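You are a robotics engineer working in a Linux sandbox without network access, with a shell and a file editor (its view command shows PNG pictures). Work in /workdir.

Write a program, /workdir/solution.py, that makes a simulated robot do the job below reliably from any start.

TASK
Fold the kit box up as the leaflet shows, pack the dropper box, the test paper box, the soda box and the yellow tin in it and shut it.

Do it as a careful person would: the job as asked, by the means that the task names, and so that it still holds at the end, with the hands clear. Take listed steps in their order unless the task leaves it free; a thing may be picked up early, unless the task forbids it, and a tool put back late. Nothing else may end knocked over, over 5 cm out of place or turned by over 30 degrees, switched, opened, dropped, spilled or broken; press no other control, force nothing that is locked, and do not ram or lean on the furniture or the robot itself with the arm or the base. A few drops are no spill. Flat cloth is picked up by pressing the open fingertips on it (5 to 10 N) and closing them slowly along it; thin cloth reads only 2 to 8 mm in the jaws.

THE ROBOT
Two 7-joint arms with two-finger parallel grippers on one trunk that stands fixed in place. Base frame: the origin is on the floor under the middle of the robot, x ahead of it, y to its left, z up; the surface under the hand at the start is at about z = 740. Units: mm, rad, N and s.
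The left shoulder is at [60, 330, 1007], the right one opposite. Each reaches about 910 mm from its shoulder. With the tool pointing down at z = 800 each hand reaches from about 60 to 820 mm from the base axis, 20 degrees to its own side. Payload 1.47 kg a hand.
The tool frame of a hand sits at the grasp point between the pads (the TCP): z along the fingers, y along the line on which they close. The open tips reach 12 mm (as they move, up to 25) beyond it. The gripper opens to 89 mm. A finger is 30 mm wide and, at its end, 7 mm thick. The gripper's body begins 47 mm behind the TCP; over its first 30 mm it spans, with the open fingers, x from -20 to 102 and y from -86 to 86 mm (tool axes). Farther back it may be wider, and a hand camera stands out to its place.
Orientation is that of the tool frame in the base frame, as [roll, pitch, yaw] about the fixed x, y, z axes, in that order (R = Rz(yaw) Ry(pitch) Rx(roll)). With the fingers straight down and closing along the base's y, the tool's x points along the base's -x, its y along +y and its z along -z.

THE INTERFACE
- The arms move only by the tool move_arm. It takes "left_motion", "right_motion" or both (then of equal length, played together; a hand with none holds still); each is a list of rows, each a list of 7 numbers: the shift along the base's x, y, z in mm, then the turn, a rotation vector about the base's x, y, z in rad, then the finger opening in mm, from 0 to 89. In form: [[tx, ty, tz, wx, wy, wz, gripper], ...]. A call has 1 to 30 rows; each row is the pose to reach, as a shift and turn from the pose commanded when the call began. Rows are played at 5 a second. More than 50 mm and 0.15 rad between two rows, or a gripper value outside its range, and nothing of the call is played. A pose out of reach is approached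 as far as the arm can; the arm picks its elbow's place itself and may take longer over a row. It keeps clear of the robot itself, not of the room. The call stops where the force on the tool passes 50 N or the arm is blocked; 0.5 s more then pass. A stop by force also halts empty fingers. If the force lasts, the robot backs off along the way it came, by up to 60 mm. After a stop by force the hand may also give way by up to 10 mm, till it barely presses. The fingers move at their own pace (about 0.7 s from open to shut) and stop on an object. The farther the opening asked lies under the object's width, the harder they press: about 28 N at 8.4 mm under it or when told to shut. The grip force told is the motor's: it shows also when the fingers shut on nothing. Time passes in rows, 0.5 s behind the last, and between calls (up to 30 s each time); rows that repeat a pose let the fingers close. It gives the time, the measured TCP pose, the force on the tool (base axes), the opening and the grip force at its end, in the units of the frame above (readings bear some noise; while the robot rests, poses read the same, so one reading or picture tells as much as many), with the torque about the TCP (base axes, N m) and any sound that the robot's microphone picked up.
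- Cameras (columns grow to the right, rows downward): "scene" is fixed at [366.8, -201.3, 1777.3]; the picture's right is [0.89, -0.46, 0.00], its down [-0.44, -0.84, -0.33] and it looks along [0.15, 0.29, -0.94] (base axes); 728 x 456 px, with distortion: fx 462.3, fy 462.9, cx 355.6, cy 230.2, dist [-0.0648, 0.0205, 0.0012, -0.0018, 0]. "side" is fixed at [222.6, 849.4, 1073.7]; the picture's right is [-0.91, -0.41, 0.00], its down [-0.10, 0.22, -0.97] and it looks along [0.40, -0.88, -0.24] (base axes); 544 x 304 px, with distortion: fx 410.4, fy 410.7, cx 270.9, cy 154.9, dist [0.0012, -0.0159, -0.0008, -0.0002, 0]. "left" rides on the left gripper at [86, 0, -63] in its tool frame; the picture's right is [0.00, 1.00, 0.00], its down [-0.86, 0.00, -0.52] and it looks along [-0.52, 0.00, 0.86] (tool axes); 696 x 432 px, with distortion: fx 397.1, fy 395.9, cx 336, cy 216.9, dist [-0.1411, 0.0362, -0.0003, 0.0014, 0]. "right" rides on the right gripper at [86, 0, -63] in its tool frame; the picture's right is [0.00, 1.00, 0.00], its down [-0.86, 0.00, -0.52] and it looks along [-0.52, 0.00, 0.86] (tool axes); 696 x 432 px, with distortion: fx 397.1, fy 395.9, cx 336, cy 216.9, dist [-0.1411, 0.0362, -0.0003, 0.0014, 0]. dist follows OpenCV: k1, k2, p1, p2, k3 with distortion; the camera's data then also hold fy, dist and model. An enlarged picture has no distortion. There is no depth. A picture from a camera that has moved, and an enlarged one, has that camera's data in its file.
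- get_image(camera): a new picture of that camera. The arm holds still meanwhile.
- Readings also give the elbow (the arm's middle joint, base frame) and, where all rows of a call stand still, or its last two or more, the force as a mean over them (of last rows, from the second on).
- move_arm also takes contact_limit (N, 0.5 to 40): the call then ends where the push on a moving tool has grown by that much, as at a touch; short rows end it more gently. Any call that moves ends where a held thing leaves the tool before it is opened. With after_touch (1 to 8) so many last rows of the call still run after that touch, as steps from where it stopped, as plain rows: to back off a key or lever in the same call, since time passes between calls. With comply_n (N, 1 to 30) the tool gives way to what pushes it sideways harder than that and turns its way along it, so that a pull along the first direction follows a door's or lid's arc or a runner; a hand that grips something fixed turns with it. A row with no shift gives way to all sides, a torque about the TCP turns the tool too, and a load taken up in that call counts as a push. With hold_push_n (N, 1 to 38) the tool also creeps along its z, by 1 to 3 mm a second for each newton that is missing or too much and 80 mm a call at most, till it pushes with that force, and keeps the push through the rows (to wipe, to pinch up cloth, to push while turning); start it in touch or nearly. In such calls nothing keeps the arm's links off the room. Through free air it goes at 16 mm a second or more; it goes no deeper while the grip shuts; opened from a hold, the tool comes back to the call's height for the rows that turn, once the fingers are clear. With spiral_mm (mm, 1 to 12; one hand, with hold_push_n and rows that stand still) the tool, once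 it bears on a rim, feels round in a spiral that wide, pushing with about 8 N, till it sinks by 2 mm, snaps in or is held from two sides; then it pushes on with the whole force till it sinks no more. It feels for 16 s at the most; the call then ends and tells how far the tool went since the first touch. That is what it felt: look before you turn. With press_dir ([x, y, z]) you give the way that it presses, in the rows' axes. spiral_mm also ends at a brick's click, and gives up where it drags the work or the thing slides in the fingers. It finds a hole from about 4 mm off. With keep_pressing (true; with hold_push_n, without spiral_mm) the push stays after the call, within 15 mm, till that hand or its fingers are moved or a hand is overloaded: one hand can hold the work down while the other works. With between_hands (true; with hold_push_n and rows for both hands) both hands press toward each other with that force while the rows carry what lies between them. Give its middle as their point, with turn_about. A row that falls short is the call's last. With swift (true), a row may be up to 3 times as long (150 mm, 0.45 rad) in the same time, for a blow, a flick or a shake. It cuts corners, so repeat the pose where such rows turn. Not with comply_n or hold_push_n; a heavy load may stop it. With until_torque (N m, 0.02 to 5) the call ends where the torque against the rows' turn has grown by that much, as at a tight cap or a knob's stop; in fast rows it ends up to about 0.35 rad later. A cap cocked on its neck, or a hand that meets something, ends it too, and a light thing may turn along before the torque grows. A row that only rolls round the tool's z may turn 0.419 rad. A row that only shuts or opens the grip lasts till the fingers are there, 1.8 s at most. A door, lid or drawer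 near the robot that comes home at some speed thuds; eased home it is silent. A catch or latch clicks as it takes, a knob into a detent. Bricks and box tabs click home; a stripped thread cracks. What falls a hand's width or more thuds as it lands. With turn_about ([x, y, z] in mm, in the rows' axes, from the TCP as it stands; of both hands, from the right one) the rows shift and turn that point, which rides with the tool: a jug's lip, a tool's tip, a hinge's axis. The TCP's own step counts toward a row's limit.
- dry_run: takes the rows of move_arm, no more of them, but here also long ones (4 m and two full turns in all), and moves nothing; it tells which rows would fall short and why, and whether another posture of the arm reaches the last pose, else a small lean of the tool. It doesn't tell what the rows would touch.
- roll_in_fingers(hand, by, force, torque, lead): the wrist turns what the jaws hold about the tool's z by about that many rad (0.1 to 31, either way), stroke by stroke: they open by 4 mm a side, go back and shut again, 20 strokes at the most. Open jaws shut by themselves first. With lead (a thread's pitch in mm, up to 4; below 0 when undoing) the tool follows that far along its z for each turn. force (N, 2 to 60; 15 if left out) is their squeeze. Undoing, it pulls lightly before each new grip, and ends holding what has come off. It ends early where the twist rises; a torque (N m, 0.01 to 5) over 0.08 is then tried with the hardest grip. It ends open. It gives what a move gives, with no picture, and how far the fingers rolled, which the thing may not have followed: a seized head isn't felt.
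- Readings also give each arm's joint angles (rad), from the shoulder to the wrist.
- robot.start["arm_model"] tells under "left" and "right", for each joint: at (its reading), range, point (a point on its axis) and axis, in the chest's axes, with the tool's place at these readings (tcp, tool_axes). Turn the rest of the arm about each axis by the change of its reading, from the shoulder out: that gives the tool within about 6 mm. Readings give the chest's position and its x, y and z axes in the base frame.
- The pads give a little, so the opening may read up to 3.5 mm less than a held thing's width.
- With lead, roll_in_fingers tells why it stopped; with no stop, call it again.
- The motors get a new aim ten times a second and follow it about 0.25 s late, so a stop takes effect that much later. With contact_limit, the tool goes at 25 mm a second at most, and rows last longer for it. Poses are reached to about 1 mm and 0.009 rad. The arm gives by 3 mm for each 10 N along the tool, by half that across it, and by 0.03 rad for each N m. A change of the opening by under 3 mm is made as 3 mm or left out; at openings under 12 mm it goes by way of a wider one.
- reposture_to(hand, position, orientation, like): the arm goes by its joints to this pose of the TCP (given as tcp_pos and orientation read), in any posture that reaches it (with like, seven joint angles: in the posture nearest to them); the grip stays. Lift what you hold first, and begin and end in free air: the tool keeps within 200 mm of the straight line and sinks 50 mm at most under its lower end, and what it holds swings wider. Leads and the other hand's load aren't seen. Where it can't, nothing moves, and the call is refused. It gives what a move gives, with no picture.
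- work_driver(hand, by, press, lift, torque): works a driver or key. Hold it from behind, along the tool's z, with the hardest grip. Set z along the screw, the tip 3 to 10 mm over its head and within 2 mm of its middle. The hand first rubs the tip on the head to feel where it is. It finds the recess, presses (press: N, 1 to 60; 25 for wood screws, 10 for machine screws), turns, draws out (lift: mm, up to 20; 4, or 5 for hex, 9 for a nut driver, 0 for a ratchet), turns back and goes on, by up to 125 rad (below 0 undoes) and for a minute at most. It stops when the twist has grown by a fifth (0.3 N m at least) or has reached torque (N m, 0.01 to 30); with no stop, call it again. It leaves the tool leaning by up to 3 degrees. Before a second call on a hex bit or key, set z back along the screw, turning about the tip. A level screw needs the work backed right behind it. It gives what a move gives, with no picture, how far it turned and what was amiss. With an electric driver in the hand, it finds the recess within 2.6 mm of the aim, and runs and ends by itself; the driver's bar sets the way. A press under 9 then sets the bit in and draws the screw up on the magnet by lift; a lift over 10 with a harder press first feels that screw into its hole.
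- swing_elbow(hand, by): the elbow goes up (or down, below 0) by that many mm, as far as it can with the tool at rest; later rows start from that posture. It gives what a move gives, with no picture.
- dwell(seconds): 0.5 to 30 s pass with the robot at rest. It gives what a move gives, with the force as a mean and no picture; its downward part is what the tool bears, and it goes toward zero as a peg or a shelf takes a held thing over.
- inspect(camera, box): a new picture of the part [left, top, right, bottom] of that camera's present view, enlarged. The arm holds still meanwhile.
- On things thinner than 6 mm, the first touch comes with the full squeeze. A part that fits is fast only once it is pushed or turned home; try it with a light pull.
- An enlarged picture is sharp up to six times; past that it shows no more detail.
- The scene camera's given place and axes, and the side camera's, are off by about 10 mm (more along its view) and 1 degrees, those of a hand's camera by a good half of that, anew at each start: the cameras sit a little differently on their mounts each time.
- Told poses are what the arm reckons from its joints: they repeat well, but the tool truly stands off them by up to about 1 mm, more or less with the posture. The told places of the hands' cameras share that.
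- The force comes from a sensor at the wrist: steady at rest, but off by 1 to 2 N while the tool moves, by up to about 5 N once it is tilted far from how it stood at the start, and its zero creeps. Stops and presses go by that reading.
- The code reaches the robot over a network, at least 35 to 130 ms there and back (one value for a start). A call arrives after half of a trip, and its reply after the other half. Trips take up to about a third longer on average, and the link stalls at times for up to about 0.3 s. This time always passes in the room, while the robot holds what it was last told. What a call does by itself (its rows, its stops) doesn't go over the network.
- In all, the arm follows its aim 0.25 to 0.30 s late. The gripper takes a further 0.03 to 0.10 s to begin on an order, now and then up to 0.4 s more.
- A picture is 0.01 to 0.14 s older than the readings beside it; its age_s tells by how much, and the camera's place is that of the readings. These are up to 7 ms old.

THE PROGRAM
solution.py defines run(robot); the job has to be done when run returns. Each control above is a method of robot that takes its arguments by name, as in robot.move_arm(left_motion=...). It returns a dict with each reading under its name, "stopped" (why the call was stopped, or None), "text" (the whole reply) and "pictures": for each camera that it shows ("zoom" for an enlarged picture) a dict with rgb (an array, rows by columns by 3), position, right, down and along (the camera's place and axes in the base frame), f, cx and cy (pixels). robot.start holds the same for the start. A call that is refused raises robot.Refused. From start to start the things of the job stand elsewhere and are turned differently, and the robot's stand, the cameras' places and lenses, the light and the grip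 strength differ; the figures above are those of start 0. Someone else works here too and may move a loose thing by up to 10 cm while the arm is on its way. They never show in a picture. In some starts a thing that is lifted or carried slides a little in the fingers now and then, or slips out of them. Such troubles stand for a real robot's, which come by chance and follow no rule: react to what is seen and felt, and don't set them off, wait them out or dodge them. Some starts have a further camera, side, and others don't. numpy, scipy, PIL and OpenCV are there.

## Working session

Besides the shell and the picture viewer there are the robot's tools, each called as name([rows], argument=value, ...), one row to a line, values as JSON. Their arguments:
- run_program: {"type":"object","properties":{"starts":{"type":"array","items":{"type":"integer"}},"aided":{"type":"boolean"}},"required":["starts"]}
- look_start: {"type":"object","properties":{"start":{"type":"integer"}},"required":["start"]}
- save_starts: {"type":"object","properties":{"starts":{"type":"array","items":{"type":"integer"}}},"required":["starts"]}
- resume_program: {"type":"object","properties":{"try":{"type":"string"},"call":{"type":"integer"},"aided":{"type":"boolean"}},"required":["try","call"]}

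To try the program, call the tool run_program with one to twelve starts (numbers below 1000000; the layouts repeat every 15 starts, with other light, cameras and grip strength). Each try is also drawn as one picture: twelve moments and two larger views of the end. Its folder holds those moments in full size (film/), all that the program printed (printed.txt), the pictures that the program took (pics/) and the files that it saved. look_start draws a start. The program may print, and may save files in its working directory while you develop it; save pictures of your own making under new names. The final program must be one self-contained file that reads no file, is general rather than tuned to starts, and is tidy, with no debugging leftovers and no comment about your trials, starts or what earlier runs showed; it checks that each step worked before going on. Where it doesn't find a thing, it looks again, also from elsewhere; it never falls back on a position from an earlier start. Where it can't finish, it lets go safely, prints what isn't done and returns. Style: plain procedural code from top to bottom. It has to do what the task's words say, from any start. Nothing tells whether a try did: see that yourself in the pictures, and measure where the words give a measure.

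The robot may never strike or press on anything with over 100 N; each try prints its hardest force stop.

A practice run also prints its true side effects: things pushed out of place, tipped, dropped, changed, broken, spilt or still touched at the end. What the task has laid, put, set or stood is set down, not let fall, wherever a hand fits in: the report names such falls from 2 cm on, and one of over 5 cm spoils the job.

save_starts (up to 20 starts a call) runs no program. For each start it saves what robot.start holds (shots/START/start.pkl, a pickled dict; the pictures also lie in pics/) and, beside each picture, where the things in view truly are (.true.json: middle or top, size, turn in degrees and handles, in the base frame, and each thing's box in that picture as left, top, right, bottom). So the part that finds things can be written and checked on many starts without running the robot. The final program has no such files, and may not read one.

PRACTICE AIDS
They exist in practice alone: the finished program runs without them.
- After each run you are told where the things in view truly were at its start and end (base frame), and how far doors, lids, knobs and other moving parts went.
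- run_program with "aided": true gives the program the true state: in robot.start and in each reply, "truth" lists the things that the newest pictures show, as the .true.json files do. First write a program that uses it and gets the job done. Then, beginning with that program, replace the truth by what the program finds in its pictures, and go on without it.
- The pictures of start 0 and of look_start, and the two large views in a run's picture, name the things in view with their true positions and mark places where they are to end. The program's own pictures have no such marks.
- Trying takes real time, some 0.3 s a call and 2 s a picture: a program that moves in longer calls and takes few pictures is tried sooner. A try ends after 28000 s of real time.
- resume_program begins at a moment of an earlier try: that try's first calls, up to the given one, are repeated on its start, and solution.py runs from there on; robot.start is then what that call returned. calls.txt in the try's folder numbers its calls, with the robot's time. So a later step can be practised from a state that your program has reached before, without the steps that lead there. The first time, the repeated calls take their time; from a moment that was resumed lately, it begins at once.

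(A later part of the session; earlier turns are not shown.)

```bash
cd /workdir && cat dev/core.py dev/dbg.py
```

```text
import numpy as np
from scipy.spatial.transform import Rotation

S = {}


def A(*a):
    return np.array(a, float)


def unit(v):
    return np.asarray(v, float) / np.linalg.norm(v)


def cs(deg):
    return A(np.cos(np.radians(deg)), np.sin(np.radians(deg)))


def tip_length(g):
    return np.sqrt(55 ** 2 - (g / 2 - 9) ** 2) - 29.9


def lean_turn(lean):
    n = np.linalg.norm(lean)
    return Rotation.from_rotvec(A(-lean[1], lean[0], 0) * (np.arctan(n) / n if n > 1e-9 else 0)).as_matrix()


def axes(q):
    c, s = cs(q[3])
    return lean_turn(q[4:6]) @ np.array([[c, s, 0], [s, -c, 0], [0, 0, -1]])


def wrap(hand, heading):
    low = -140 if hand == 'right' else 140
    return (heading - low) % 360 + low


def measured(hand):
    r = S['reply']
    R = Rotation.from_euler('xyz', r[hand + '_orientation']).as_matrix()
    lean = R[:2, 2] / R[2, 2]
    x = lean_turn(lean).T @ R[:, 0]
    return A(*r[hand + '_tcp_pos'], wrap(hand, np.degrees(np.arctan2(x[1], x[0]))), *lean, S['aim'][hand][6])


def rebase(hand):
    S['aim'][hand] = measured(hand)


def tip_of(q):
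    return q[:3] + axes(q)[:, 2] * tip_length(q[6])


def move(paths, step=45., turn=8., rest=0, **options):
    now = {h: S['aim'][h].copy() for h in paths}
    rows = {h: [] for h in paths}
    for i in range(max(map(len, paths.values()))):
        goal = {h: path[min(i, len(path) - 1)].copy() for h, path in paths.items()}
        n = 1
        for h in paths:
            goal[h][3] = wrap(h, goal[h][3])
            d = goal[h] - now[h]
            n = max(n, np.linalg.norm(d[:3]) / step, np.hypot(d[3], np.degrees(np.linalg.norm(d[4:6]))) / turn)
        n = int(np.ceil(n - 1e-6))
        for h in paths:
            rows[h] += [now[h] + (goal[h] - now[h]) * k / n for k in range(1, n + 1)]
        now = goal
    for h in paths:
        rows[h] += [now[h]] * rest
    for a in range(0, len(rows[h]), 30):
        motion = {}
        for h in paths:
            q0 = S['aim'][h]
            motion[h + '_motion'] = [[*(q[:3] - q0[:3]).tolist(),
                                      *Rotation.from_matrix(axes(q) @ axes(q0).T).as_rotvec().tolist(),
                                      float(np.clip(q[6], 0, 89))] for q in rows[h][a:a + 30]]
            S['aim'][h] = rows[h][a:a + 30][-1].copy()
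        S['reply'] = S['robot'].move_arm(**motion, **options)
        trace(paths, options)
        if S['reply']['stopped']:
            for h in paths:
                rebase(h)
            break
    return S['reply']['stopped']


def place(u, v, z):
    return S['origin'] + S['frame'] @ A(u, v, z)


def way(u, v, z=0):
    return S['frame'] @ A(u, v, z)


def at(u, v, z, cam, lean=(0, 0), g=0):
    d = way(*cs(cam))
    q = A(*place(u, v, z), np.degrees(np.arctan2(d[1], d[0])), *way(*lean)[:2], g)
    q[:3] -= axes(q)[:, 2] * tip_length(g)
    return q


def shifted(hand, d, g=None):
    q = S['aim'][hand].copy()
    q[:3] += d
    if g is not None:
        q[6] = g
    return q


def tip(hand):
    q = measured(hand)
    q[6] = S['reply'][hand + '_gripper_width']
    return S['frame'].T @ (tip_of(q) - S['origin'])


def force(hand):
    return S['frame'].T @ A(*S['reply'][hand + '_wrist_force'])


def begin(robot):
    S.update(robot=robot, reply=robot.start)
    S['aim'] = {h: A(0, 0, 0, 0, 0, 0, robot.start[h + '_gripper_width']) for h in ('left', 'right')}
    rebase('left')
    rebase('right')


def set_box(x, y, yaw):
    v = A(*cs(yaw + 90), 0)
    if 'mirror' not in S:
        S['mirror'] = 1 if v[1] > 0 else -1
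        S['F'], S['L'] = ('right', 'left')[::S['mirror']]
    S['origin'] = A(x, y, S.get('table', 740.))
    S['frame'] = np.column_stack([S['mirror'] * A(*cs(yaw), 0), v, A(0, 0, 1)])
    S['yaw'] = yaw

# ---------------- development aids ----------------
import json
from PIL import Image
np.set_printoptions(precision=1, suppress=True, linewidth=200)
S['n']=0; S['T']={}
def note(r):
    for t in (r.get('truth') or []): S['T'][t['name']]=t
def trace(paths,options):
    S['n']+=1; r=S['reply']
    if r['stopped'] and 'changed by as much' not in r['stopped']: print('   #%d stopped:'%S['n'],r['stopped'][:150])
    for line in r.get('text','').split('\n'):
        if line.strip() and not line.startswith(('left_','right_','time','chest','stopped')) and line[:40] not in S.setdefault('said',set()):
            print('   #%d'%S['n'],line[:150])
            if 'click' not in line and 'thud' not in line: S['said'].add(line[:40])
    if not r['stopped'] and 'hold_push_n' not in options:
        for h in paths:
            e=np.linalg.norm(measured(h)[:3]-S['aim'][h][:3])
            if e>12 and not S.get('loose'): print('   #%d SHORT'%S['n'],h,round(e,1))
def pic(cam,name=None,box=None):
    S['n']+=1
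    r=S['robot'].inspect(camera=cam,box=[int(b) for b in box]) if box is not None else S['robot'].get_image(camera=cam)
    note(r)
    P=r['pictures']['zoom' if box is not None else cam]
    if name and P is not None:
        Image.fromarray(np.asarray(P['rgb'])).save(name+'.png')
        json.dump({k:(np.asarray(v).tolist()) for k,v in P.items() if k!='rgb'},open(name+'.json','w'))
    return P
def dproj(P,X):
    X=np.asarray(X,float)-np.asarray(P['position'])
    z=X@np.asarray(P['along']); x=X@np.asarray(P['right'])/z; y=X@np.asarray(P['down'])/z
    return np.stack([P['f']*x+P['cx'],P.get('fy',P['f'])*y+P['cy']],-1)
def zoom(cam,X,size,name):
    if S.get('mock'): return
    P=S.get('cam_'+cam)
    if P is None or cam in('left','right'): P=S['cam_'+cam]=pic(cam)
    H,W=P['rgb'].shape[:2]
    u,v=dproj(P,X); w=size/2*P['f']/((np.asarray(X)-P['position'])@P['along'])
    hh=min(w,H/2); ww=hh*W/H
    u=np.clip(u,ww,W-ww); v=np.clip(v,hh,H-hh)
    return pic(cam,name,[u-ww,v-hh,u+ww,v+hh])
def dwell(t):
    S['n']+=1; S['reply']=S['robot'].dwell(seconds=t)
SHORT={'right side':'sR','left side':'sL','right front ear':'fR','left front ear':'fL','right back ear':'bR','left back ear':'bL','front wall':'FW','wall top':'WT','inner wall':'IW','back wall':'BW','lid':'LID','lid flap':'FL','right lid wing':'wR','left lid wing':'wL'}
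def truth(cams=('scene','side')):
    S['T']={}
    for c in cams: pic(c)
def angles(): return {s:round(S['T']['kit box '+n]['now']) for n,s in SHORT.items() if 'kit box '+n in S['T']}
def true_box(fresh=True):
    if S.get('mock'): return
    if fresh: truth()
    a=angles(); T=S['T']
    loc={'right side':(81.5,0),'left side':(-81.5,0),'front wall':(0,-86.6),'back wall':(0,86.5)}
    if abs(a.get('BW',9))<3:
        loc['lid']=(0,134.8)
        if abs(a.get('LID',9))<3: loc.update({'lid flap':(0,297.4),'left lid wing':(-77,216.2),'right lid wing':(77,216.2)})
    if abs(a.get('FW',9))<3: loc['wall top']=(0,-134.8)
    P=[(0,0)]; Q=[T['kit box']['centre'][:2]]
    for n,p in loc.items():
        if 'kit box '+n in T: P.append(p); Q.append(T['kit box '+n]['pivot'][:2])
    P=np.array(P)@[1,1j]; Q=np.array(Q)@[1,1j]
    z=np.sum((Q-Q.mean())*np.conj(P-P.mean()))+4000*np.exp(1j*np.radians(T['kit box']['yaw'])); z/=abs(z); o=Q.mean()-z*P.mean()
    set_box(o.real,o.imag,np.degrees(np.angle(z)))
def show(tag,cams=('scene','side')):
    if S.get('mock'): print(tag); return
    truth(cams); b=S['T'].get('kit box',{})
    print('#%d t=%.0f'%(S['n'],S['reply']['time']),tag,b.get('centre'),b.get('yaw'),b.get('tilt'),' '.join('%s%d'%kv for kv in angles().items() if kv[1]))
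def log(tag,*hs):
    if not S.get('mock'): print('  ',tag,*['%s%s F%s'%(h[0],tip(h),force(h)) for h in hs])
```

```bash
cd /workdir && cat dev/fold.py dev/x1.py dev/x2.py dev/x3.py
```

```text
DOWN = [0, 0, -1]
HIGH = 95


def feel_down(hand, depth, limit=2.5):
    return move({hand: [shifted(hand, A(0, 0, -depth))]}, step=1.5, contact_limit=limit)


def lift_off(hand, height=HIGH):
    """Ends a press and rises straight up."""
    move({hand: [shifted(hand, A(0, 0, 40))]}, step=15, rest=2)
    rebase(hand)
    move({hand: [shifted(hand, A(0, 0, max(height - tip(hand)[2], 0)))]})


def hold_down(hand, u, v, cam, lean, push=27):
    move({hand: [at(u, v, HIGH, cam, lean), at(u, v, 16, cam, lean)]}, rest=1)
    feel_down(hand, 18)
    move({hand: [S['aim'][hand]]}, rest=4, hold_push_n=push, keep_pressing=True, press_dir=DOWN)
    S['push'] = push
    log('hold', hand)


def brace(hand, d, amount=4):
    """Shifts the holding hand until it pulls the card along d with so many newtons."""
    error = force(hand)[:2] + amount * A(*d)
    move({hand: [shifted(hand, way(*np.clip(error / 1.3, -14, 14)))]}, step=2.5, rest=3,
         hold_push_n=S['push'], keep_pressing=True, press_dir=DOWN)
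    log('brace', hand)


def finger(hinge, d, s, z, cam, g, tilt=0):
    """The open hand with the pad edge of its outer finger s out from a hinge."""
    c, n = cs(tilt)
    return at(*(A(*hinge) + A(*d) * (s - g / 2 * c)), z + g / 2 * n, cam, A(*d) * n / c, g)


def reach_of(hand, hinge, d, g, tilt):
    c, n = cs(tilt)
    t = tip(hand)
    return A((t[:2] - hinge) @ A(*d) + g / 2 * c, t[2] - g / 2 * n)


GAP, TILT = 52, 6


def crease(hand, hinge, d, width, cam, angle, push=10):
    """Lifts a flat panel by its edge, gets behind it and folds it to the angle. Returns its hinge as felt."""
    hinge, d = A(*hinge), A(*d)
    pose = lambda s, z: finger(hinge, d, s, z, cam, GAP, TILT)
    where = lambda tag: print('   ', tag, reach_of(hand, hinge, d, GAP, TILT), force(hand)) if not S.get('mock') else 0
    move({hand: [pose(width + 6, HIGH), pose(width + 6, 7)]}, rest=2)
    feel_down(hand, 10, 2)
    z0 = reach_of(hand, hinge, d, GAP, TILT)[1]
    where('table')
    sink = 0.7 + 2.2 * max(d[0], 0)
    move({hand: [pose(width + 6, z0 - 0.7), pose(width + 1, z0 - 0.7), pose(width - 6, z0 - sink)]}, step=3, rest=1)
    for a in (0, 15, 30, 48):
        c, s = cs(a)
        c8, s8 = cs(max(a - 8, 0))
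        move({hand: [pose(width * c - 6, z0 + width * s - sink + 0.7 * (a > 0))]}, step=3, rest=3 if a == 0 else 1,
             hold_push_n=push, keep_pressing=True, press_dir=(-way(*d * c8, s8)).tolist())
        where('lift %d' % a)
        if a == 0:
            felt = reach_of(hand, hinge, d, GAP, TILT)[0] - width
    move({hand: [shifted(hand, way(*d * 40))]}, step=10, rest=1)
    rebase(hand)
    show('lifted')
    if not S.get('mock'): hinge = hinge + d * felt

    def behind(a):
        c, s = cs(a)
        if a < 90:
            return pose(width * c + 1.5 * s - np.interp(a, (40, 80), (4, 0)), max(width * s - 12, z0 + 2))
        r = width - 10
        return pose(r * c + 1.5 * s, 1.5 + r * s - 1.5 * c)
    move({hand: [pose(width + 8, 30), pose(width + 8, z0 + 2)]}, step=15, rest=1)
    move({hand: [behind(a) for a in np.linspace(18, angle, 14)]}, step=6, rest=1)
    where('over')
    rebase(hand)
    move({hand: [behind(angle)]}, step=3, rest=2)
    where('over')
    show('held')
    return hinge


def let_go(hand, hinge, d, width, cam):
    path = [(-4, width - 10), (10, width - 10), (28, width + 12), (28, HIGH)]
    move({hand: [finger(hinge, d, s, z, cam, GAP, TILT) for s, z in path]}, step=14, rest=1)
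    rebase(hand)


def fold_ear(hand, side, end, angle, seconds):
    cam, lean = 90 * end, (0, 0.2 * end)

    def pose(e, z=10, out=0):
        c, s = cs(e)
        u = 81.5 - 32 * s + 1.5 * c + np.clip(30 * c, -7, 7) + out
        v = 83 + 32 * c + 1.5 * s + 15
        return at(side * u, end * v, z, cam, lean)
    move({hand: [pose(0, HIGH, 36), pose(0, 22, 36), pose(0, 10, 28)]})
    move({hand: [pose(e) for e in np.linspace(0, angle, 12)]}, step=8, rest=2)
    log('ear', hand)
    show('held')
    if seconds: dwell(seconds)
    move({hand: [pose(e) for e in np.linspace(angle, 60, 5)] + [pose(60, HIGH)]}, step=20)


def drag(x, y, yaw):
    spots = {S['F']: (0, -40, -90, (0, -0.2)), S['L']: (0, 220, 90, (0, 0.2))}
    poses = lambda z: {h: at(u, v, z, cam, lean) for h, (u, v, cam, lean) in spots.items()}
    move({h: [poses(150)[h], poses(14)[h]] for h in spots}, rest=1)
    press = dict(hold_push_n=7, keep_pressing=True, press_dir=DOWN)
    for h in spots:
        feel_down(h, 16)
    move({h: [S['aim'][h]] for h in spots}, rest=3, **press)
    log('press', *spots)
    first = poses(0)
    set_box(x, y, yaw)
    paths = {}
    for h, q in poses(0).items():
        d = q - first[h]
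        d[3] = (d[3] + 180) % 360 - 180
        paths[h] = [S['aim'][h] + d]
    move(paths, step=8, turn=3, rest=2, **press)
    log('dragged', *spots)
    move({h: [shifted(h, A(0, 0, 60))] for h in spots}, step=15, rest=2)
    for h in spots:
        rebase(h)


def roll_front(hand):
    cam = 0
    hinge = crease(hand, (0, -138.3), (0, -1), 48.2, cam, 90, push=8)
    v0 = hinge[1]
    move({hand: [at(0, v0 + 20, 30, cam, g=44), at(0, v0 + 10, 22, cam, g=24), at(0, v0, 20, cam, g=6), at(0, v0, 20, cam, g=0)]}, step=4, rest=2)
    log('pinched %.1f' % S['reply'][hand + '_gripper_width'], hand); show('pinched')
    rise = lambda a: at(0, v0 + 51.7 * (1 - cs(a)[0]), 20 + 50 * cs(a)[1], cam)
    move({hand: [rise(a) for a in np.linspace(0, 88, 9)]}, step=6, rest=2)
    log('raised', hand); show('raised')
    move({hand: [at(0, v0 + 50, 70, cam, g=70)]}, rest=2)
    move({hand: [at(0, v0 + 50, 125, cam, g=70)]}, rest=2)
    rebase(hand)


def lock_front(hand):
    cam = 0

    def inner(v, z, g=52, tilt=10):
        c, s = cs(tilt)
        return at(0, v - g / 2 * c, z - g / 2 * s, cam, (0, -s / c), g)
    move({hand: [inner(-170, 130), inner(-165, 64)]})
    move({hand: [inner(*p) for p in ((-125, 68), (-95, 80), (-72, 77), (-61, 64), (-56, 52))]}, step=7, rest=1)
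    log('rolled %.1f' % S['reply'][hand + '_gripper_width'], hand); show('rolled')
    move({hand: [inner(-55, 50, 34)]}, step=2, rest=2)
    log('backed', hand); show('backed')
    move({hand: [inner(-55, 38, 34, 6), inner(-54, 26, 35, 0), inner(-57, 16, 36, -8)]}, step=4, turn=3, rest=1)
    log('down %.1f' % S['reply'][hand + '_gripper_width'], hand); show('down')
    for v, z, g, t in ((-64.5, 12.5, 28.5, -8), (-71, 13, 20, -5), (-76, 13, 13, -2)):
        move({hand: [inner(v, z, g, t)]}, step=2, rest=2)
        log('closing %.1f' % S['reply'][hand + '_gripper_width'], hand); show('closing')
        pic(S['L'], 'c%d' % g)
    move({hand: [at(0, -83, 13, cam, g=0)]}, rest=4)
    log('pinch %.1f' % S['reply'][hand + '_gripper_width'], hand); show('pinch')
    pic(S['L'], 'd')
    move({hand: [at(0, -83, 9, cam, g=0)]}, step=2, rest=2)
    log('seat %.1f' % S['reply'][hand + '_gripper_width'], hand); show('seat')
    move({hand: [at(0, -83, 20, cam, g=60)]}, rest=3)
    show('locked?')
    pic(S['L'], 'e')


def raise_lid(hand):
    cam = 0

    def on_flap(a, g, out=0, tilt=None):
        c, s = cs(a)
        c2, s2 = cs(0)
        return at(0, 86.5 + 211 * c - (20 + out) * s2, 1.5 + 211 * s + (20 + out) * c2, cam, (0, -s2 / c2), g)
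    move({hand: [on_flap(0, 60, 70), on_flap(0, 60), on_flap(0, 0)]}, step=25, rest=3)
    log('pinch %.1f' % S['reply'][hand + '_gripper_width'], hand)
    move({hand: [on_flap(a, 0) for a in np.linspace(0, 58, 12)]}, step=20, rest=5)
    log('lid', hand); show('lid')
    move({hand: [on_flap(a, 0) for a in np.linspace(58, 20, 7)]}, step=20, rest=1)
    move({hand: [on_flap(20, 70), on_flap(20, 70), on_flap(20, 70, 70)]}, step=15, rest=1)
    show('lid let go')
    move({hand: [at(0, 320, 200, cam, g=0)]})


def against(point, normal, lean):
    """The shut hand, leaning toward the lid's end, with a corner of its tip on a plane."""
    x = A(1, -lean) / np.hypot(1, lean)
    v, z = A(*point) + 15 * x * np.clip(4 * (x @ normal), -1, 1)
    return at(0, v, z, 90, (0, lean))


def behind_lid(a, r=185):
    c, s = cs(a)
    return against((86.5 + r * c + 1.5 * s, max(1.5 + r * s - 1.5 * c, 22)), A(1, 0), 0.7)


def lid_point(b, along, out):
    c, s = cs(b)
    return A(86.5 - along * s + out * c, 49.8 + along * c + out * s)


def on_lid(b, r, out=0):
    return at(0, *lid_point(b, r, 1.5 + out + 15 * abs(cs(b - 55)[1])), 90, (0, 0.7))


def on_corner(b, x, y, out=0):
    """The open hand with one fingertip on the lid and the other at x, y from the lid's front edge."""
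    rear, front = lid_point(b, 120, 1.5 + out), lid_point(b, 162.6 + x, y + out)
    d = rear - front
    return at(0, *(rear + front) / 2, 0, (0, -d[1] / d[0]), np.linalg.norm(d))


def stand_lid(L):
    move({L: [at(0, 345, 200, 90, (0, 0.7)), at(0, 335, 40, 90, (0, 0.7)), at(0, 325, 15, 90, (0, 0.7))]}, rest=1)
    move({L: [behind_lid(6, 205), behind_lid(12, 200), behind_lid(22, 195)]}, step=8, rest=1)
    log('22', L); show('22')
    move({L: [behind_lid(a, np.interp(a, (22, 60), (195, 180))) for a in np.linspace(22, 94, 10)]}, step=20, rest=1)
    log('94', L); show('94')
    dwell(6)
    move({L: [behind_lid(a) for a in np.linspace(94, 25, 8)]}, step=25, rest=1)
    show('rest')


def shut(F, L):
    lean = (0, -0.7)
    move({L: [behind_lid(a) for a in np.linspace(25, 88, 8)] + [on_lid(b, r) for b, r in ((0, 122), (12, 106), (24, 90), (36, 76), (46, 70))]}, step=14, rest=1)
    log('46', F, L); show('46')
    move({F: [shifted(F, way(0, 0, 24))]}, step=8, rest=2)
    rebase(F)
    move({F: [at(0, -150, 70, 0, lean), at(0, -170, 150, 0, lean)]}, step=25)
    show('F off')
    move({L: [on_lid(b, 70) for b in (52, 58, 63, 68)]}, step=6, rest=1)
    log('68', L); show('68')
    move({F: [on_corner(68, 19, -16, 40) + A(*way(0, -40), 0, 0, 0, 0), on_corner(68, 19, -16, 22) + A(*way(0, -8), 0, 0, 0, 0), on_corner(68, 19, -16, 8)]}, step=25)
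    move({F: [on_corner(70, 19, -16)]}, step=4, rest=1)
    log('A on', F, L); show('A on')
    zoom('side', place(0, 0, 70), 180, 'e1')
    behind = lambda v, z: against((v, z), A(1, 0), 0.7)
    move({L: [on_lid(68, 55, 18), behind(104, 80), behind(104, 36)]}, step=20)
    move({L: [behind(88.5, 36)]}, step=4, rest=1)
    log('backed', F, L); show('backed')
    move({F: [on_corner(70, *p) for p in ((12, -20), (3, -22), (-7, -21))]}, step=2, rest=2)
    log('tucked', F, L); show('tucked')
    zoom('side', place(0, 0, 70), 180, 'e2')
    move({F: [on_corner(b, -7, -21) for b in (73, 76, 80)]}, step=4, rest=1)
    log('80', F, L); show('80')
    move({F: [on_corner(80, 10, -17), on_corner(80, 28, -12)]}, step=3, rest=2)
    log('open', F, L); show('open')
    move({F: [on_corner(b, 28, -12) for b in (84, 88, 92)]}, step=4, rest=2)
    log('92', F, L); show('92')
    zoom('side', place(0, 0, 50), 200, 'f')
    dwell(10)
    move({F: [on_corner(92, 28, -12, 90)]}, step=10, rest=1)
    show('F gone')
    move({L: [behind(130, 50), behind(150, 150)]}, step=10)
    show('shut?'); dwell(30); show('shut?'); dwell(30); show('shut?')


def run(robot):
    begin(robot); true_box()
    F,L=S['F'],S['L']; m=S['mirror']
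    move({F:[at(0,-150,200,-90)],L:[at(0,300,200,90)]})
    drag(S.get('xc',585),-63*m,0 if m>0 else 180)
    move({F:[at(0,-200,150,-90)],L:[at(0,220,150,90)]})
    show('dragged'); true_box(False)
    hold_down(L,0,35,90,(0,0.5))
    for side,sec in ((1,6),(-1,10)):
        brace(L,(side,0))
        true_box()
        h=crease(F,(81.5*side,-35),(side,0),46.5,-90,141)
        dwell(sec)
        let_go(F,h,(side,0),46.5,-90)
        show('rest'); log('holder',L)
    true_box(False)
    for side,sec in ((-1,4),(1,8)):
        fold_ear(F,side,-1,152,sec); show('ear')
    move({F:[at(0,-150,150,-90)]})
    brace(L,(0,-1),2); true_box()
    zoom('side',place(0,0,20),220,'d')
    roll_front(F)
    lift_off(L)
    move({F:[at(0,-250,200,0)],L:[at(0,300,200,90)]})
    zoom('scene',place(0,0,20),300,'a'); zoom('side',place(0,0,20),220,'b')


def run(robot):
    begin(robot); true_box()
    F,L=S['F'],S['L']; m=S['mirror']
    if S.get('mock'): move({F:[at(0,-150,200,0)],L:[at(0,35,9,90,(0,.5))]})
    lock_front(F)
    if not S.get('mock') and angles().get('IW',0)<75:
        move({F:[shifted(F,A(0,0,90))]}); return
    move({F:[at(0,-83,14,0,g=0)]},rest=3)
    lift_off(L)
    for side in (-1,1):
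        fold_ear(L,side,1,152,4); show('ear')
    move({F:[at(0,-83,14,0,g=30),at(0,-83,HIGH,0,g=30)],L:[at(0,300,HIGH,90)]})
    move({F:[at(0,-83,130,-90,(0,-0.5))]})
    hold_down(F,0,175,-90,(0,-0.5))
    for side in (1,-1):
        brace(F,(side,0)); true_box()
        h=crease(L,(77*side,245),(side,0),38.7,90,115); dwell(5)
        let_go(L,h,(side,0),38.7,90); show('wing')
    brace(F,(0,1)); true_box()
    move({L:[at(0,340,HIGH,45)]})
    h=crease(L,(0,297.4),(0,1),37,0,163); dwell(6)
    let_go(L,h,(0,1),37,0); show('flap')
    lift_off(F,130)
    true_box()
    hold_down(F,0,0,-90,(0,-0.3),12)
    raise_lid(L)
    lift_off(F,130); true_box()
    zoom('side',place(0,60,60),260,'d')
    shut(F,L)
    move({F:[at(0,-250,200,0)],L:[at(0,300,200,90)]})
    zoom('scene',place(0,0,20),300,'a'); zoom('side',place(0,0,20),220,'b')


def run(robot):
    begin(robot); true_box()
    F,L=S['F'],S['L']; m=S['mirror']; S['push']=27
    if S.get('mock'): move({F:[at(0,-76,52,0,(0,-.7))],L:[at(0,300,95,0)]})
    raise_lid(L)
    true_box()
    stand_lid(L); true_box()
    shut(F,L)
    move({F:[shifted(F,A(0,0,100))],L:[shifted(L,A(0,0,100))]})
    move({F:[at(0,-250,200,0)],L:[at(0,300,200,90)]})
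    zoom('scene',place(0,0,20),300,'a'); zoom('side',place(0,0,20),220,'b')
```

```bash
cd /workdir && cat dev/mock.py dev/mont.py dev/geo.py dev/kin.py; grep -n "def proj" -A14 dev/lib0.py; cat runs/028_start5/printed.txt | head -80; ls runs/028_start5 shots/5 shots/5/pics
```

```text
"""offline reach / clearance check: python dev/mock.py [xc] [mirror]; runs solution.run with an ideal robot"""
import sys,pickle,numpy as np
sys.path.insert(0,'/workdir/dev'); sys.path.insert(0,'/workdir')
from kin import fk,ik,rv,AM
from scipy.spatial.transform import Rotation as Rot
def spheres(g):
    w=g/2; t=np.sqrt(55**2-(g/2-9)**2)-29.9; L=[]
    for s in (1,-1):
        L+=[(x,s*(w+3.5),t-z,4.5) for x in(-10,0,10) for z in (4,14,24,34)]+[(0,s*(w+7),t-z,6) for z in (16,28,40)]
        L+=[(0,s*(22+w*0.6),-28,15),(0,s*(35+w*0.4),-45,15),(0,s*25,-72,28),(0,s*15,-105,36)]
    L+=[(0,0,-135,40),(0,0,-170,43),(0,0,-210,46),(0,0,-245,46),(90,0,-83,22),(65,0,-103,13),(-42,0,-102,25)]
    return np.array(L,float)
def cloud(h,q,p,R,g):
    s=spheres(g); C=np.c_[p+s[:,:3]@R.T,s[:,3]]
    _,_,P,Z=fk(h,q); top=p-R[:,2]*245
    ex=[np.r_[a+(b-a)*k,r] for a,b,r in((top,P[5],48),(P[5],P[3],48),(P[3],P[1],55)) for k in np.linspace(0,1,7)]
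    return np.vstack([C,ex])
class Refused(Exception): pass
class Mock:
    Refused=Refused
    def __init__(s,shot=5):
        d=pickle.load(open(f'/workdir/shots/{shot}/start.pkl','rb'))
        s.q={h:np.array(d[h+'_joint angles']) for h in('left','right')}
        s.p={h:np.array(d[h+'_tcp_pos']) for h in s.q}; s.R={h:Rot.from_euler('xyz',d[h+'_orientation']).as_matrix() for h in s.q}
        s.g={h:89. for h in s.q}; s.t=0; s.n=0; s.start=s.reply(); s.q0={h:s.q[h].copy() for h in s.q}
    def reply(s,stopped=None):
        r=dict(stopped=stopped,text='',time=s.t,pictures={k:None for k in('left','right','scene','side','zoom')})
        for h in s.q:
            r[h+'_tcp_pos']=s.p[h].tolist(); r[h+'_orientation']=Rot.from_matrix(s.R[h]).as_euler('xyz').tolist()
            r[h+'_wrist_force']=[0,0,0]; r[h+'_ft_torque']=[0,0,0]; r[h+'_gripper_width']=s.g[h]
        return r
    def get_image(s,**k): return s.reply()
    def inspect(s,**k): return s.reply()
    def dwell(s,seconds): s.t+=seconds; return s.reply()
    def move_arm(s,left_motion=None,right_motion=None,**kw):
        s.n+=1; M={h:m for h,m in(('left',left_motion),('right',right_motion)) if m}
        p0={h:s.p[h].copy() for h in M}; R0={h:s.R[h].copy() for h in M}; worst=(1e9,); err=(0,); low=(1e9,); lim=(9,)
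        for i in range(len(next(iter(M.values())))):
            for h,m in M.items():
                p=p0[h]+m[i][:3]; R=rv(m[i][3:6])@R0[h]
                assert np.linalg.norm(p-s.p[h])<=50.01 and Rot.from_matrix(R@s.R[h].T).magnitude()<=0.15,('row too long',s.n,i,np.linalg.norm(p-s.p[h]),Rot.from_matrix(R@s.R[h].T).magnitude())
                s.p[h],s.R[h],s.g[h]=p,R,m[i][6]
                q=s.q[h].copy(); q[2]*=0.9
                s.q[h],ep,er=ik(h,q,p,R); err=max(err,(ep+er*100,h,i))
                mg=np.minimum(s.q[h]-AM[h]['range'][:,0],AM[h]['range'][:,1]-s.q[h]); lim=min(lim,(mg.min(),h,int(mg.argmin())+1))
            a,b=[cloud(h,s.q[h],s.p[h],s.R[h],s.g[h]) for h in('left','right')]
            D=np.linalg.norm(a[:,None,:3]-b[None,:,:3],axis=2)-a[:,None,3]-b[None,:,3]
            k=np.unravel_index(D.argmin(),D.shape); worst=min(worst,(D.min(),int(k[0]),int(k[1]),i))
            for h,c in(('left',a),('right',b)):
                idx=[j for j in range(len(c)) if c[j,3]>10]; z=c[idx,2]-c[idx,3]-740; low=min(low,(z.min(),h,idx[int(z.argmin())]))
            s.t+=0.2
        s.t+=0.6
        msg=[]
        if worst[0]<CLR: msg.append('CLEAR %.0f (l%d r%d row%d)'%worst)
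        if err[0]>2: msg.append('REACH %.0f %s row%d'%err)
        if lim[0]<0.15: msg.append('LIMIT %.2f %s j%d'%lim)
        if low[0]<25: msg.append('LOW %.0f %s %d'%low)
        if msg: print('    call',s.n,*msg)
        return s.reply('changed by as much' if 'contact_limit' in kw else None)
CLR=20
if __name__=='__main__':
    import solution as s
    xc=float(sys.argv[1]) if len(sys.argv)>1 else 610; m=int(sys.argv[2]) if len(sys.argv)>2 else 1
    s.S['mock']=1; s.S['xc']=xc; s.set_box(xc,-73*m,0 if m>0 else 180); R=Mock(); s.run(R); print('time',R.t,'calls',R.n)
import sys,glob,os
from PIL import Image, ImageDraw
# usage: mont.py out cols width files...   (files relative to the last run folder unless they exist)
out,cols,w=sys.argv[1],int(sys.argv[2]),int(sys.argv[3])
d=os.environ.get('RUN') or sorted(glob.glob('/workdir/runs/*'))[-1]
fs=[]
for a in sys.argv[4:]:
    g=sorted(glob.glob(a)) or sorted(glob.glob(d+'/'+a)) or sorted(glob.glob(d+'/'+a+'.png'))
    fs+=[x for x in g if x.endswith('.png')]
ims=[Image.open(f).convert('RGB') for f in fs]
ims=[i.resize((w,int(i.height*w/i.width)),Image.LANCZOS) for i in ims]
h=max(i.height for i in ims); rows=(len(ims)+cols-1)//cols
W=Image.new('RGB',(w*cols,h*rows)); D=ImageDraw.Draw(W)
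for k,(i,f) in enumerate(zip(ims,fs)):
    W.paste(i,(w*(k%cols),h*(k//cols))); D.text((w*(k%cols)+3,h*(k//cols)+2),'/'.join(f.split('/')[-2:])[:-4],fill=(255,255,0))
W.save('/workdir/v/'+out+'.png'); print(d,len(fs),W.size)
import numpy as np
HALF=np.array([(0,-186.5),(27,-186.5),(30,-189.5),(59,-189.5),(62,-186.5),(74.5,-186.5),(78,-141),(78,-135),(82.3,-135),(82.3,-90),(81,-84),(84,-84),(84,-142),(115.5,-142),(126,-123),(126,-84),(128,-84),(128,82),(126.3,82),(126.3,117),(116,136),(84.3,136),(84.3,83),(81,83),(81,133.5),(76.8,135),(77,139),(84,141),(91,145.5),(101,156),(108,168),(115.7,183),(115.7,272),(77,287.5),(77,294),(71.5,294.5),(59.5,333.5),(0,333.5)])
OUT=np.vstack([HALF,(HALF*[-1,1])[::-1][1:-1]])
import numpy as np, pickle
from scipy.spatial.transform import Rotation as Rot
from scipy.spatial import cKDTree
def rv(v):
    a=np.linalg.norm(v)
    if a<1e-12: return np.eye(3)
    x,y,z=np.asarray(v)/a; K=np.array([[0,-z,y],[z,0,-x],[-y,x,0]]); return np.eye(3)+np.sin(a)*K+(1-np.cos(a))*K@K
AM=pickle.load(open('/workdir/shots/0/start.pkl','rb'))['arm_model']
AM={h:{k:np.array(v,float) for k,v in m.items()} for h,m in AM.items()}
CH=np.array([0,0,1007.])
def fk(h,q):
    m=AM[h]; R=np.eye(3); t=np.zeros(3); P=[];Z=[]
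    for a,p,d in zip(m['axis'],m['point'],np.asarray(q)-m['at']):
        a=a/np.linalg.norm(a)
        P.append(R@p+t+CH); Z.append(R@a); r=rv(a*d); t=t+R@(p-r@p); R=R@r
    return R@m['tcp']+t+CH,R@m['tool_axes'].T,np.array(P),np.array(Z)
def ik(h,q,p,R,it=30):
    q=np.array(q,float); lo,hi=AM[h]['range'].T
    for _ in range(it):
        pp,RR,P,Z=fk(h,q)
        e=np.r_[(p-pp)/300,Rot.from_matrix(R@RR.T).as_rotvec()]
        n=np.linalg.norm(e)
        if n<2e-3: break
        if n>0.3: e*=0.3/n
        J=np.vstack([np.cross(Z,pp-P).T/300,Z.T])
        free=np.ones(7)
        for k in range(3):
            Jf=J*free; dq=Jf.T@np.linalg.solve(Jf@Jf.T+0.002*np.eye(6),e)
            bad=((q+dq>hi)|(q+dq<lo))&(free>0)
            if not bad.any(): break
            free[bad]=0
        q=np.clip(q+dq,lo,hi)
    pp,RR,P,Z=fk(h,q)
    return q,np.linalg.norm(p-pp),np.linalg.norm(Rot.from_matrix(R@RR.T).as_rotvec())
if __name__=='__main__':
    for s in (0,1,6,12):
        d=pickle.load(open(f'/workdir/shots/{s}/start.pkl','rb'))
        for h in ('left','right'):
            p,R,P,Z=fk(h,d[h+'_joint angles']); Rt=Rot.from_euler('xyz',d[h+'_orientation']).as_matrix()
            print(h,p.round(1),d[h+'_tcp_pos'],Rot.from_matrix(R.T@Rt).as_rotvec().round(3),d[h+'_joint angles'])
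70:def proj(P,X):
71-    X=np.asarray(X,float)-np.asarray(P['position'])
72-    z=X@np.asarray(P['along']); x=X@np.asarray(P['right'])/z; y=X@np.asarray(P['down'])/z
73-    if P.get('dist') is not None:
74-        k1,k2,p1,p2,k3=P['dist']; r2=x*x+y*y; s=1+k1*r2+k2*r2*r2+k3*r2**3
75-        x,y=x*s+2*p1*x*y+p2*(r2+2*x*x), y*s+p1*(r2+2*y*y)+2*p2*x*y
76-    return np.stack([P['f']*x+P['cx'],P.get('fy',P['f'])*y+P['cy']],-1)
77-def zoom(cam,X,size,name):
78-    P=S.get('cam_'+cam)
79-    if P is None or cam in('left','right'):
80-        P=S['cam_'+cam]=pic(cam)
81-    H,W=P['rgb'].shape[:2]
82-    u,v=proj(P,X); w=size/2*P['f']/((np.asarray(X)-P['position'])@P['along'])
83-    hh=min(w,H/2); ww=hh*W/H
84-    u=np.clip(u,ww,W-ww); v=np.clip(v,hh,H-hh)
   #3 right joints allow a turn about the tool's z of: [3.491, -3.84]
   pinch 2.9 r[  0.1 297.3  20.8] F[-0.5 -1.4  0.5]
   lid r[ -0.  198.6 200.2] F[0.  1.1 0.5]
#6 t=374 lid [601.0, 73.0, 743.0] 180.0 1 sR89 sL89 fL90 FW90 WT90 IW89 LID13 FL30 wR90 wL92
#10 t=380 lid let go [602.0, 73.0, 741.0] 180.0 0 sR89 sL89 fL90 FW90 WT91 IW88 LID-1 FL71 wR90 wL92
   22 r[ -0.3 280.2  64.2] F[-0.4  0.5  0.1]
#17 t=389 22 [602.0, 73.0, 741.0] 180.0 0 sR89 sL89 fL90 FW90 WT92 IW88 LID2 FL71 wR90 wL92
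   94 r[ -0.7  88.  172.6] F[-0.5  0.6  0.3]
#20 t=394 94 [602.0, 73.0, 742.0] 180.0 0 sR90 sL90 fL90 FW90 WT92 IW87 LID10 FL71 wR90 wL92
#24 t=404 rest [603.0, 73.0, 741.0] 180.0 0 sR90 sL90 fL90 FW90 WT92 IW87 FL71 wR90 wL92
   46 l[  0.9 -75.7  51.5] F[-2.5 -0.1 19.7] r[  0.2  39.1 101.4] F[-1.2  0.7  1.6]
#30 t=413 46 [603.0, 73.0, 741.0] 180.0 0 fL90 bR90 bL90 FW90 WT93 IW86 BW90 LID45 FL71 wR90 wL92
   #31 left joints allow a turn about the tool's z of: [2.618, -3.665]
   #31 SHORT left 14.3
#34 t=417 F off [601.0, 80.0, 741.0] -180.0 0 sR90 sL90 bR90 bL90 WT93 BW90 LID42 FL71 wR90 wL92
   68 r[ 0.3 23.  80.7] F[-0.4  0.3  2.7]
#37 t=419 68 [602.0, 82.0, 741.0] -180.0 0 sR90 sL90 bR90 bL90 WT93 BW90 LID63 FL71 wR90 wL92
   A on l[ -0.3 -57.3  95.5] F[-0.1  0.5  1.1] r[ 0.1 23.3 80.1] F[-0.4  0.2  0.2]
#41 t=423 A on [601.0, 84.0, 741.0] -180.0 0 fL90 bR90 bL90 FW89 WT93 IW86 BW90 LID67 FL71 wR90 wL92
   backed l[ -0.5 -57.5  95.5] F[-0.3  0.2  0.8] r[  0.2 101.   27.9] F[-0.2 -0.1  0.4]
#47 t=428 backed [601.0, 84.0, 741.0] -180.0 0 bR90 bL90 FW89 WT93 IW86 BW90 LID66 FL71 wR90 wL92
   tucked l[ -0.5 -46.1  88.5] F[-0.6 -0.4  0.6] r[  0.1 101.   27.9] F[-0.3  0.1  0.5]
#50 t=431 tucked [600.0, 74.0, 741.0] 180.0 0 fL90 bR90 bL90 FW89 WT93 IW86 BW90 LID70 FL113 wL92
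   80 l[ -0.4 -50.8  64.7] F[-0.4 -0.3  0.5] r[  0.3 101.4  27.9] F[-0.3  0.7  0.5]
#54 t=434 80 [600.0, 72.0, 741.0] 180.0 0 fL90 bR90 bL90 FW89 WT93 IW86 BW90 LID79 FL108 wL92
   open l[ -0.3 -67.   72.4] F[-0.4 -0.3  1. ] r[  0.  100.8  28.1] F[-0.3  0.   0.3]
#57 t=436 open [600.0, 77.0, 741.0] 180.0 0 fL90 bR90 bL90 FW89 WT93 IW86 BW89 LID80 FL94 wL92
   92 l[ -0.5 -68.1  39.9] F[-0.1 -0.1  0.5] r[  0.1 100.8  28.1] F[-0.4  0.1  0.3]
#60 t=439 92 [600.0, 79.0, 741.0] 180.0 0 fL90 bR90 bL90 FW89 WT93 IW86 BW89 LID93 FL87 wL92
#65 t=452 F gone [600.0, 79.0, 741.0] 180.0 0 fL90 bR89 bL89 FW89 WT93 IW86 BW87 LID92 FL87 wL92
#68 t=456 shut? [600.0, 79.0, 741.0] 180.0 0 sR90 sL90 fL90 FW89 WT93 IW86 LID92 FL87 wR90 wL92
#71 t=487 shut? [600.0, 79.0, 741.0] 180.0 0 sR90 sL90 fL90 FW89 WT93 IW86 LID92 FL87 wR90 wL92
#74 t=518 shut? [600.0, 79.0, 741.0] 180.0 0 sR90 sL90 fL90 FW89 WT93 IW86 LID92 FL87 wR90 wL92
runs/028_start5:
a.json
a.png
b.json
b.png
calls.txt
e1.json
e1.png
e2.json
e2.png
f.json
f.png
film
film.png
pics
printed.txt
solution.py

shots/5:
pics
start.pkl

shots/5/pics:
000_left.json
000_left.png
000_left.true.json
000_right.json
000_right.png
000_right.true.json
000_scene.json
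000_scene.png
000_scene.true.json
000_side.json
000_side.png
000_side.true.json
```

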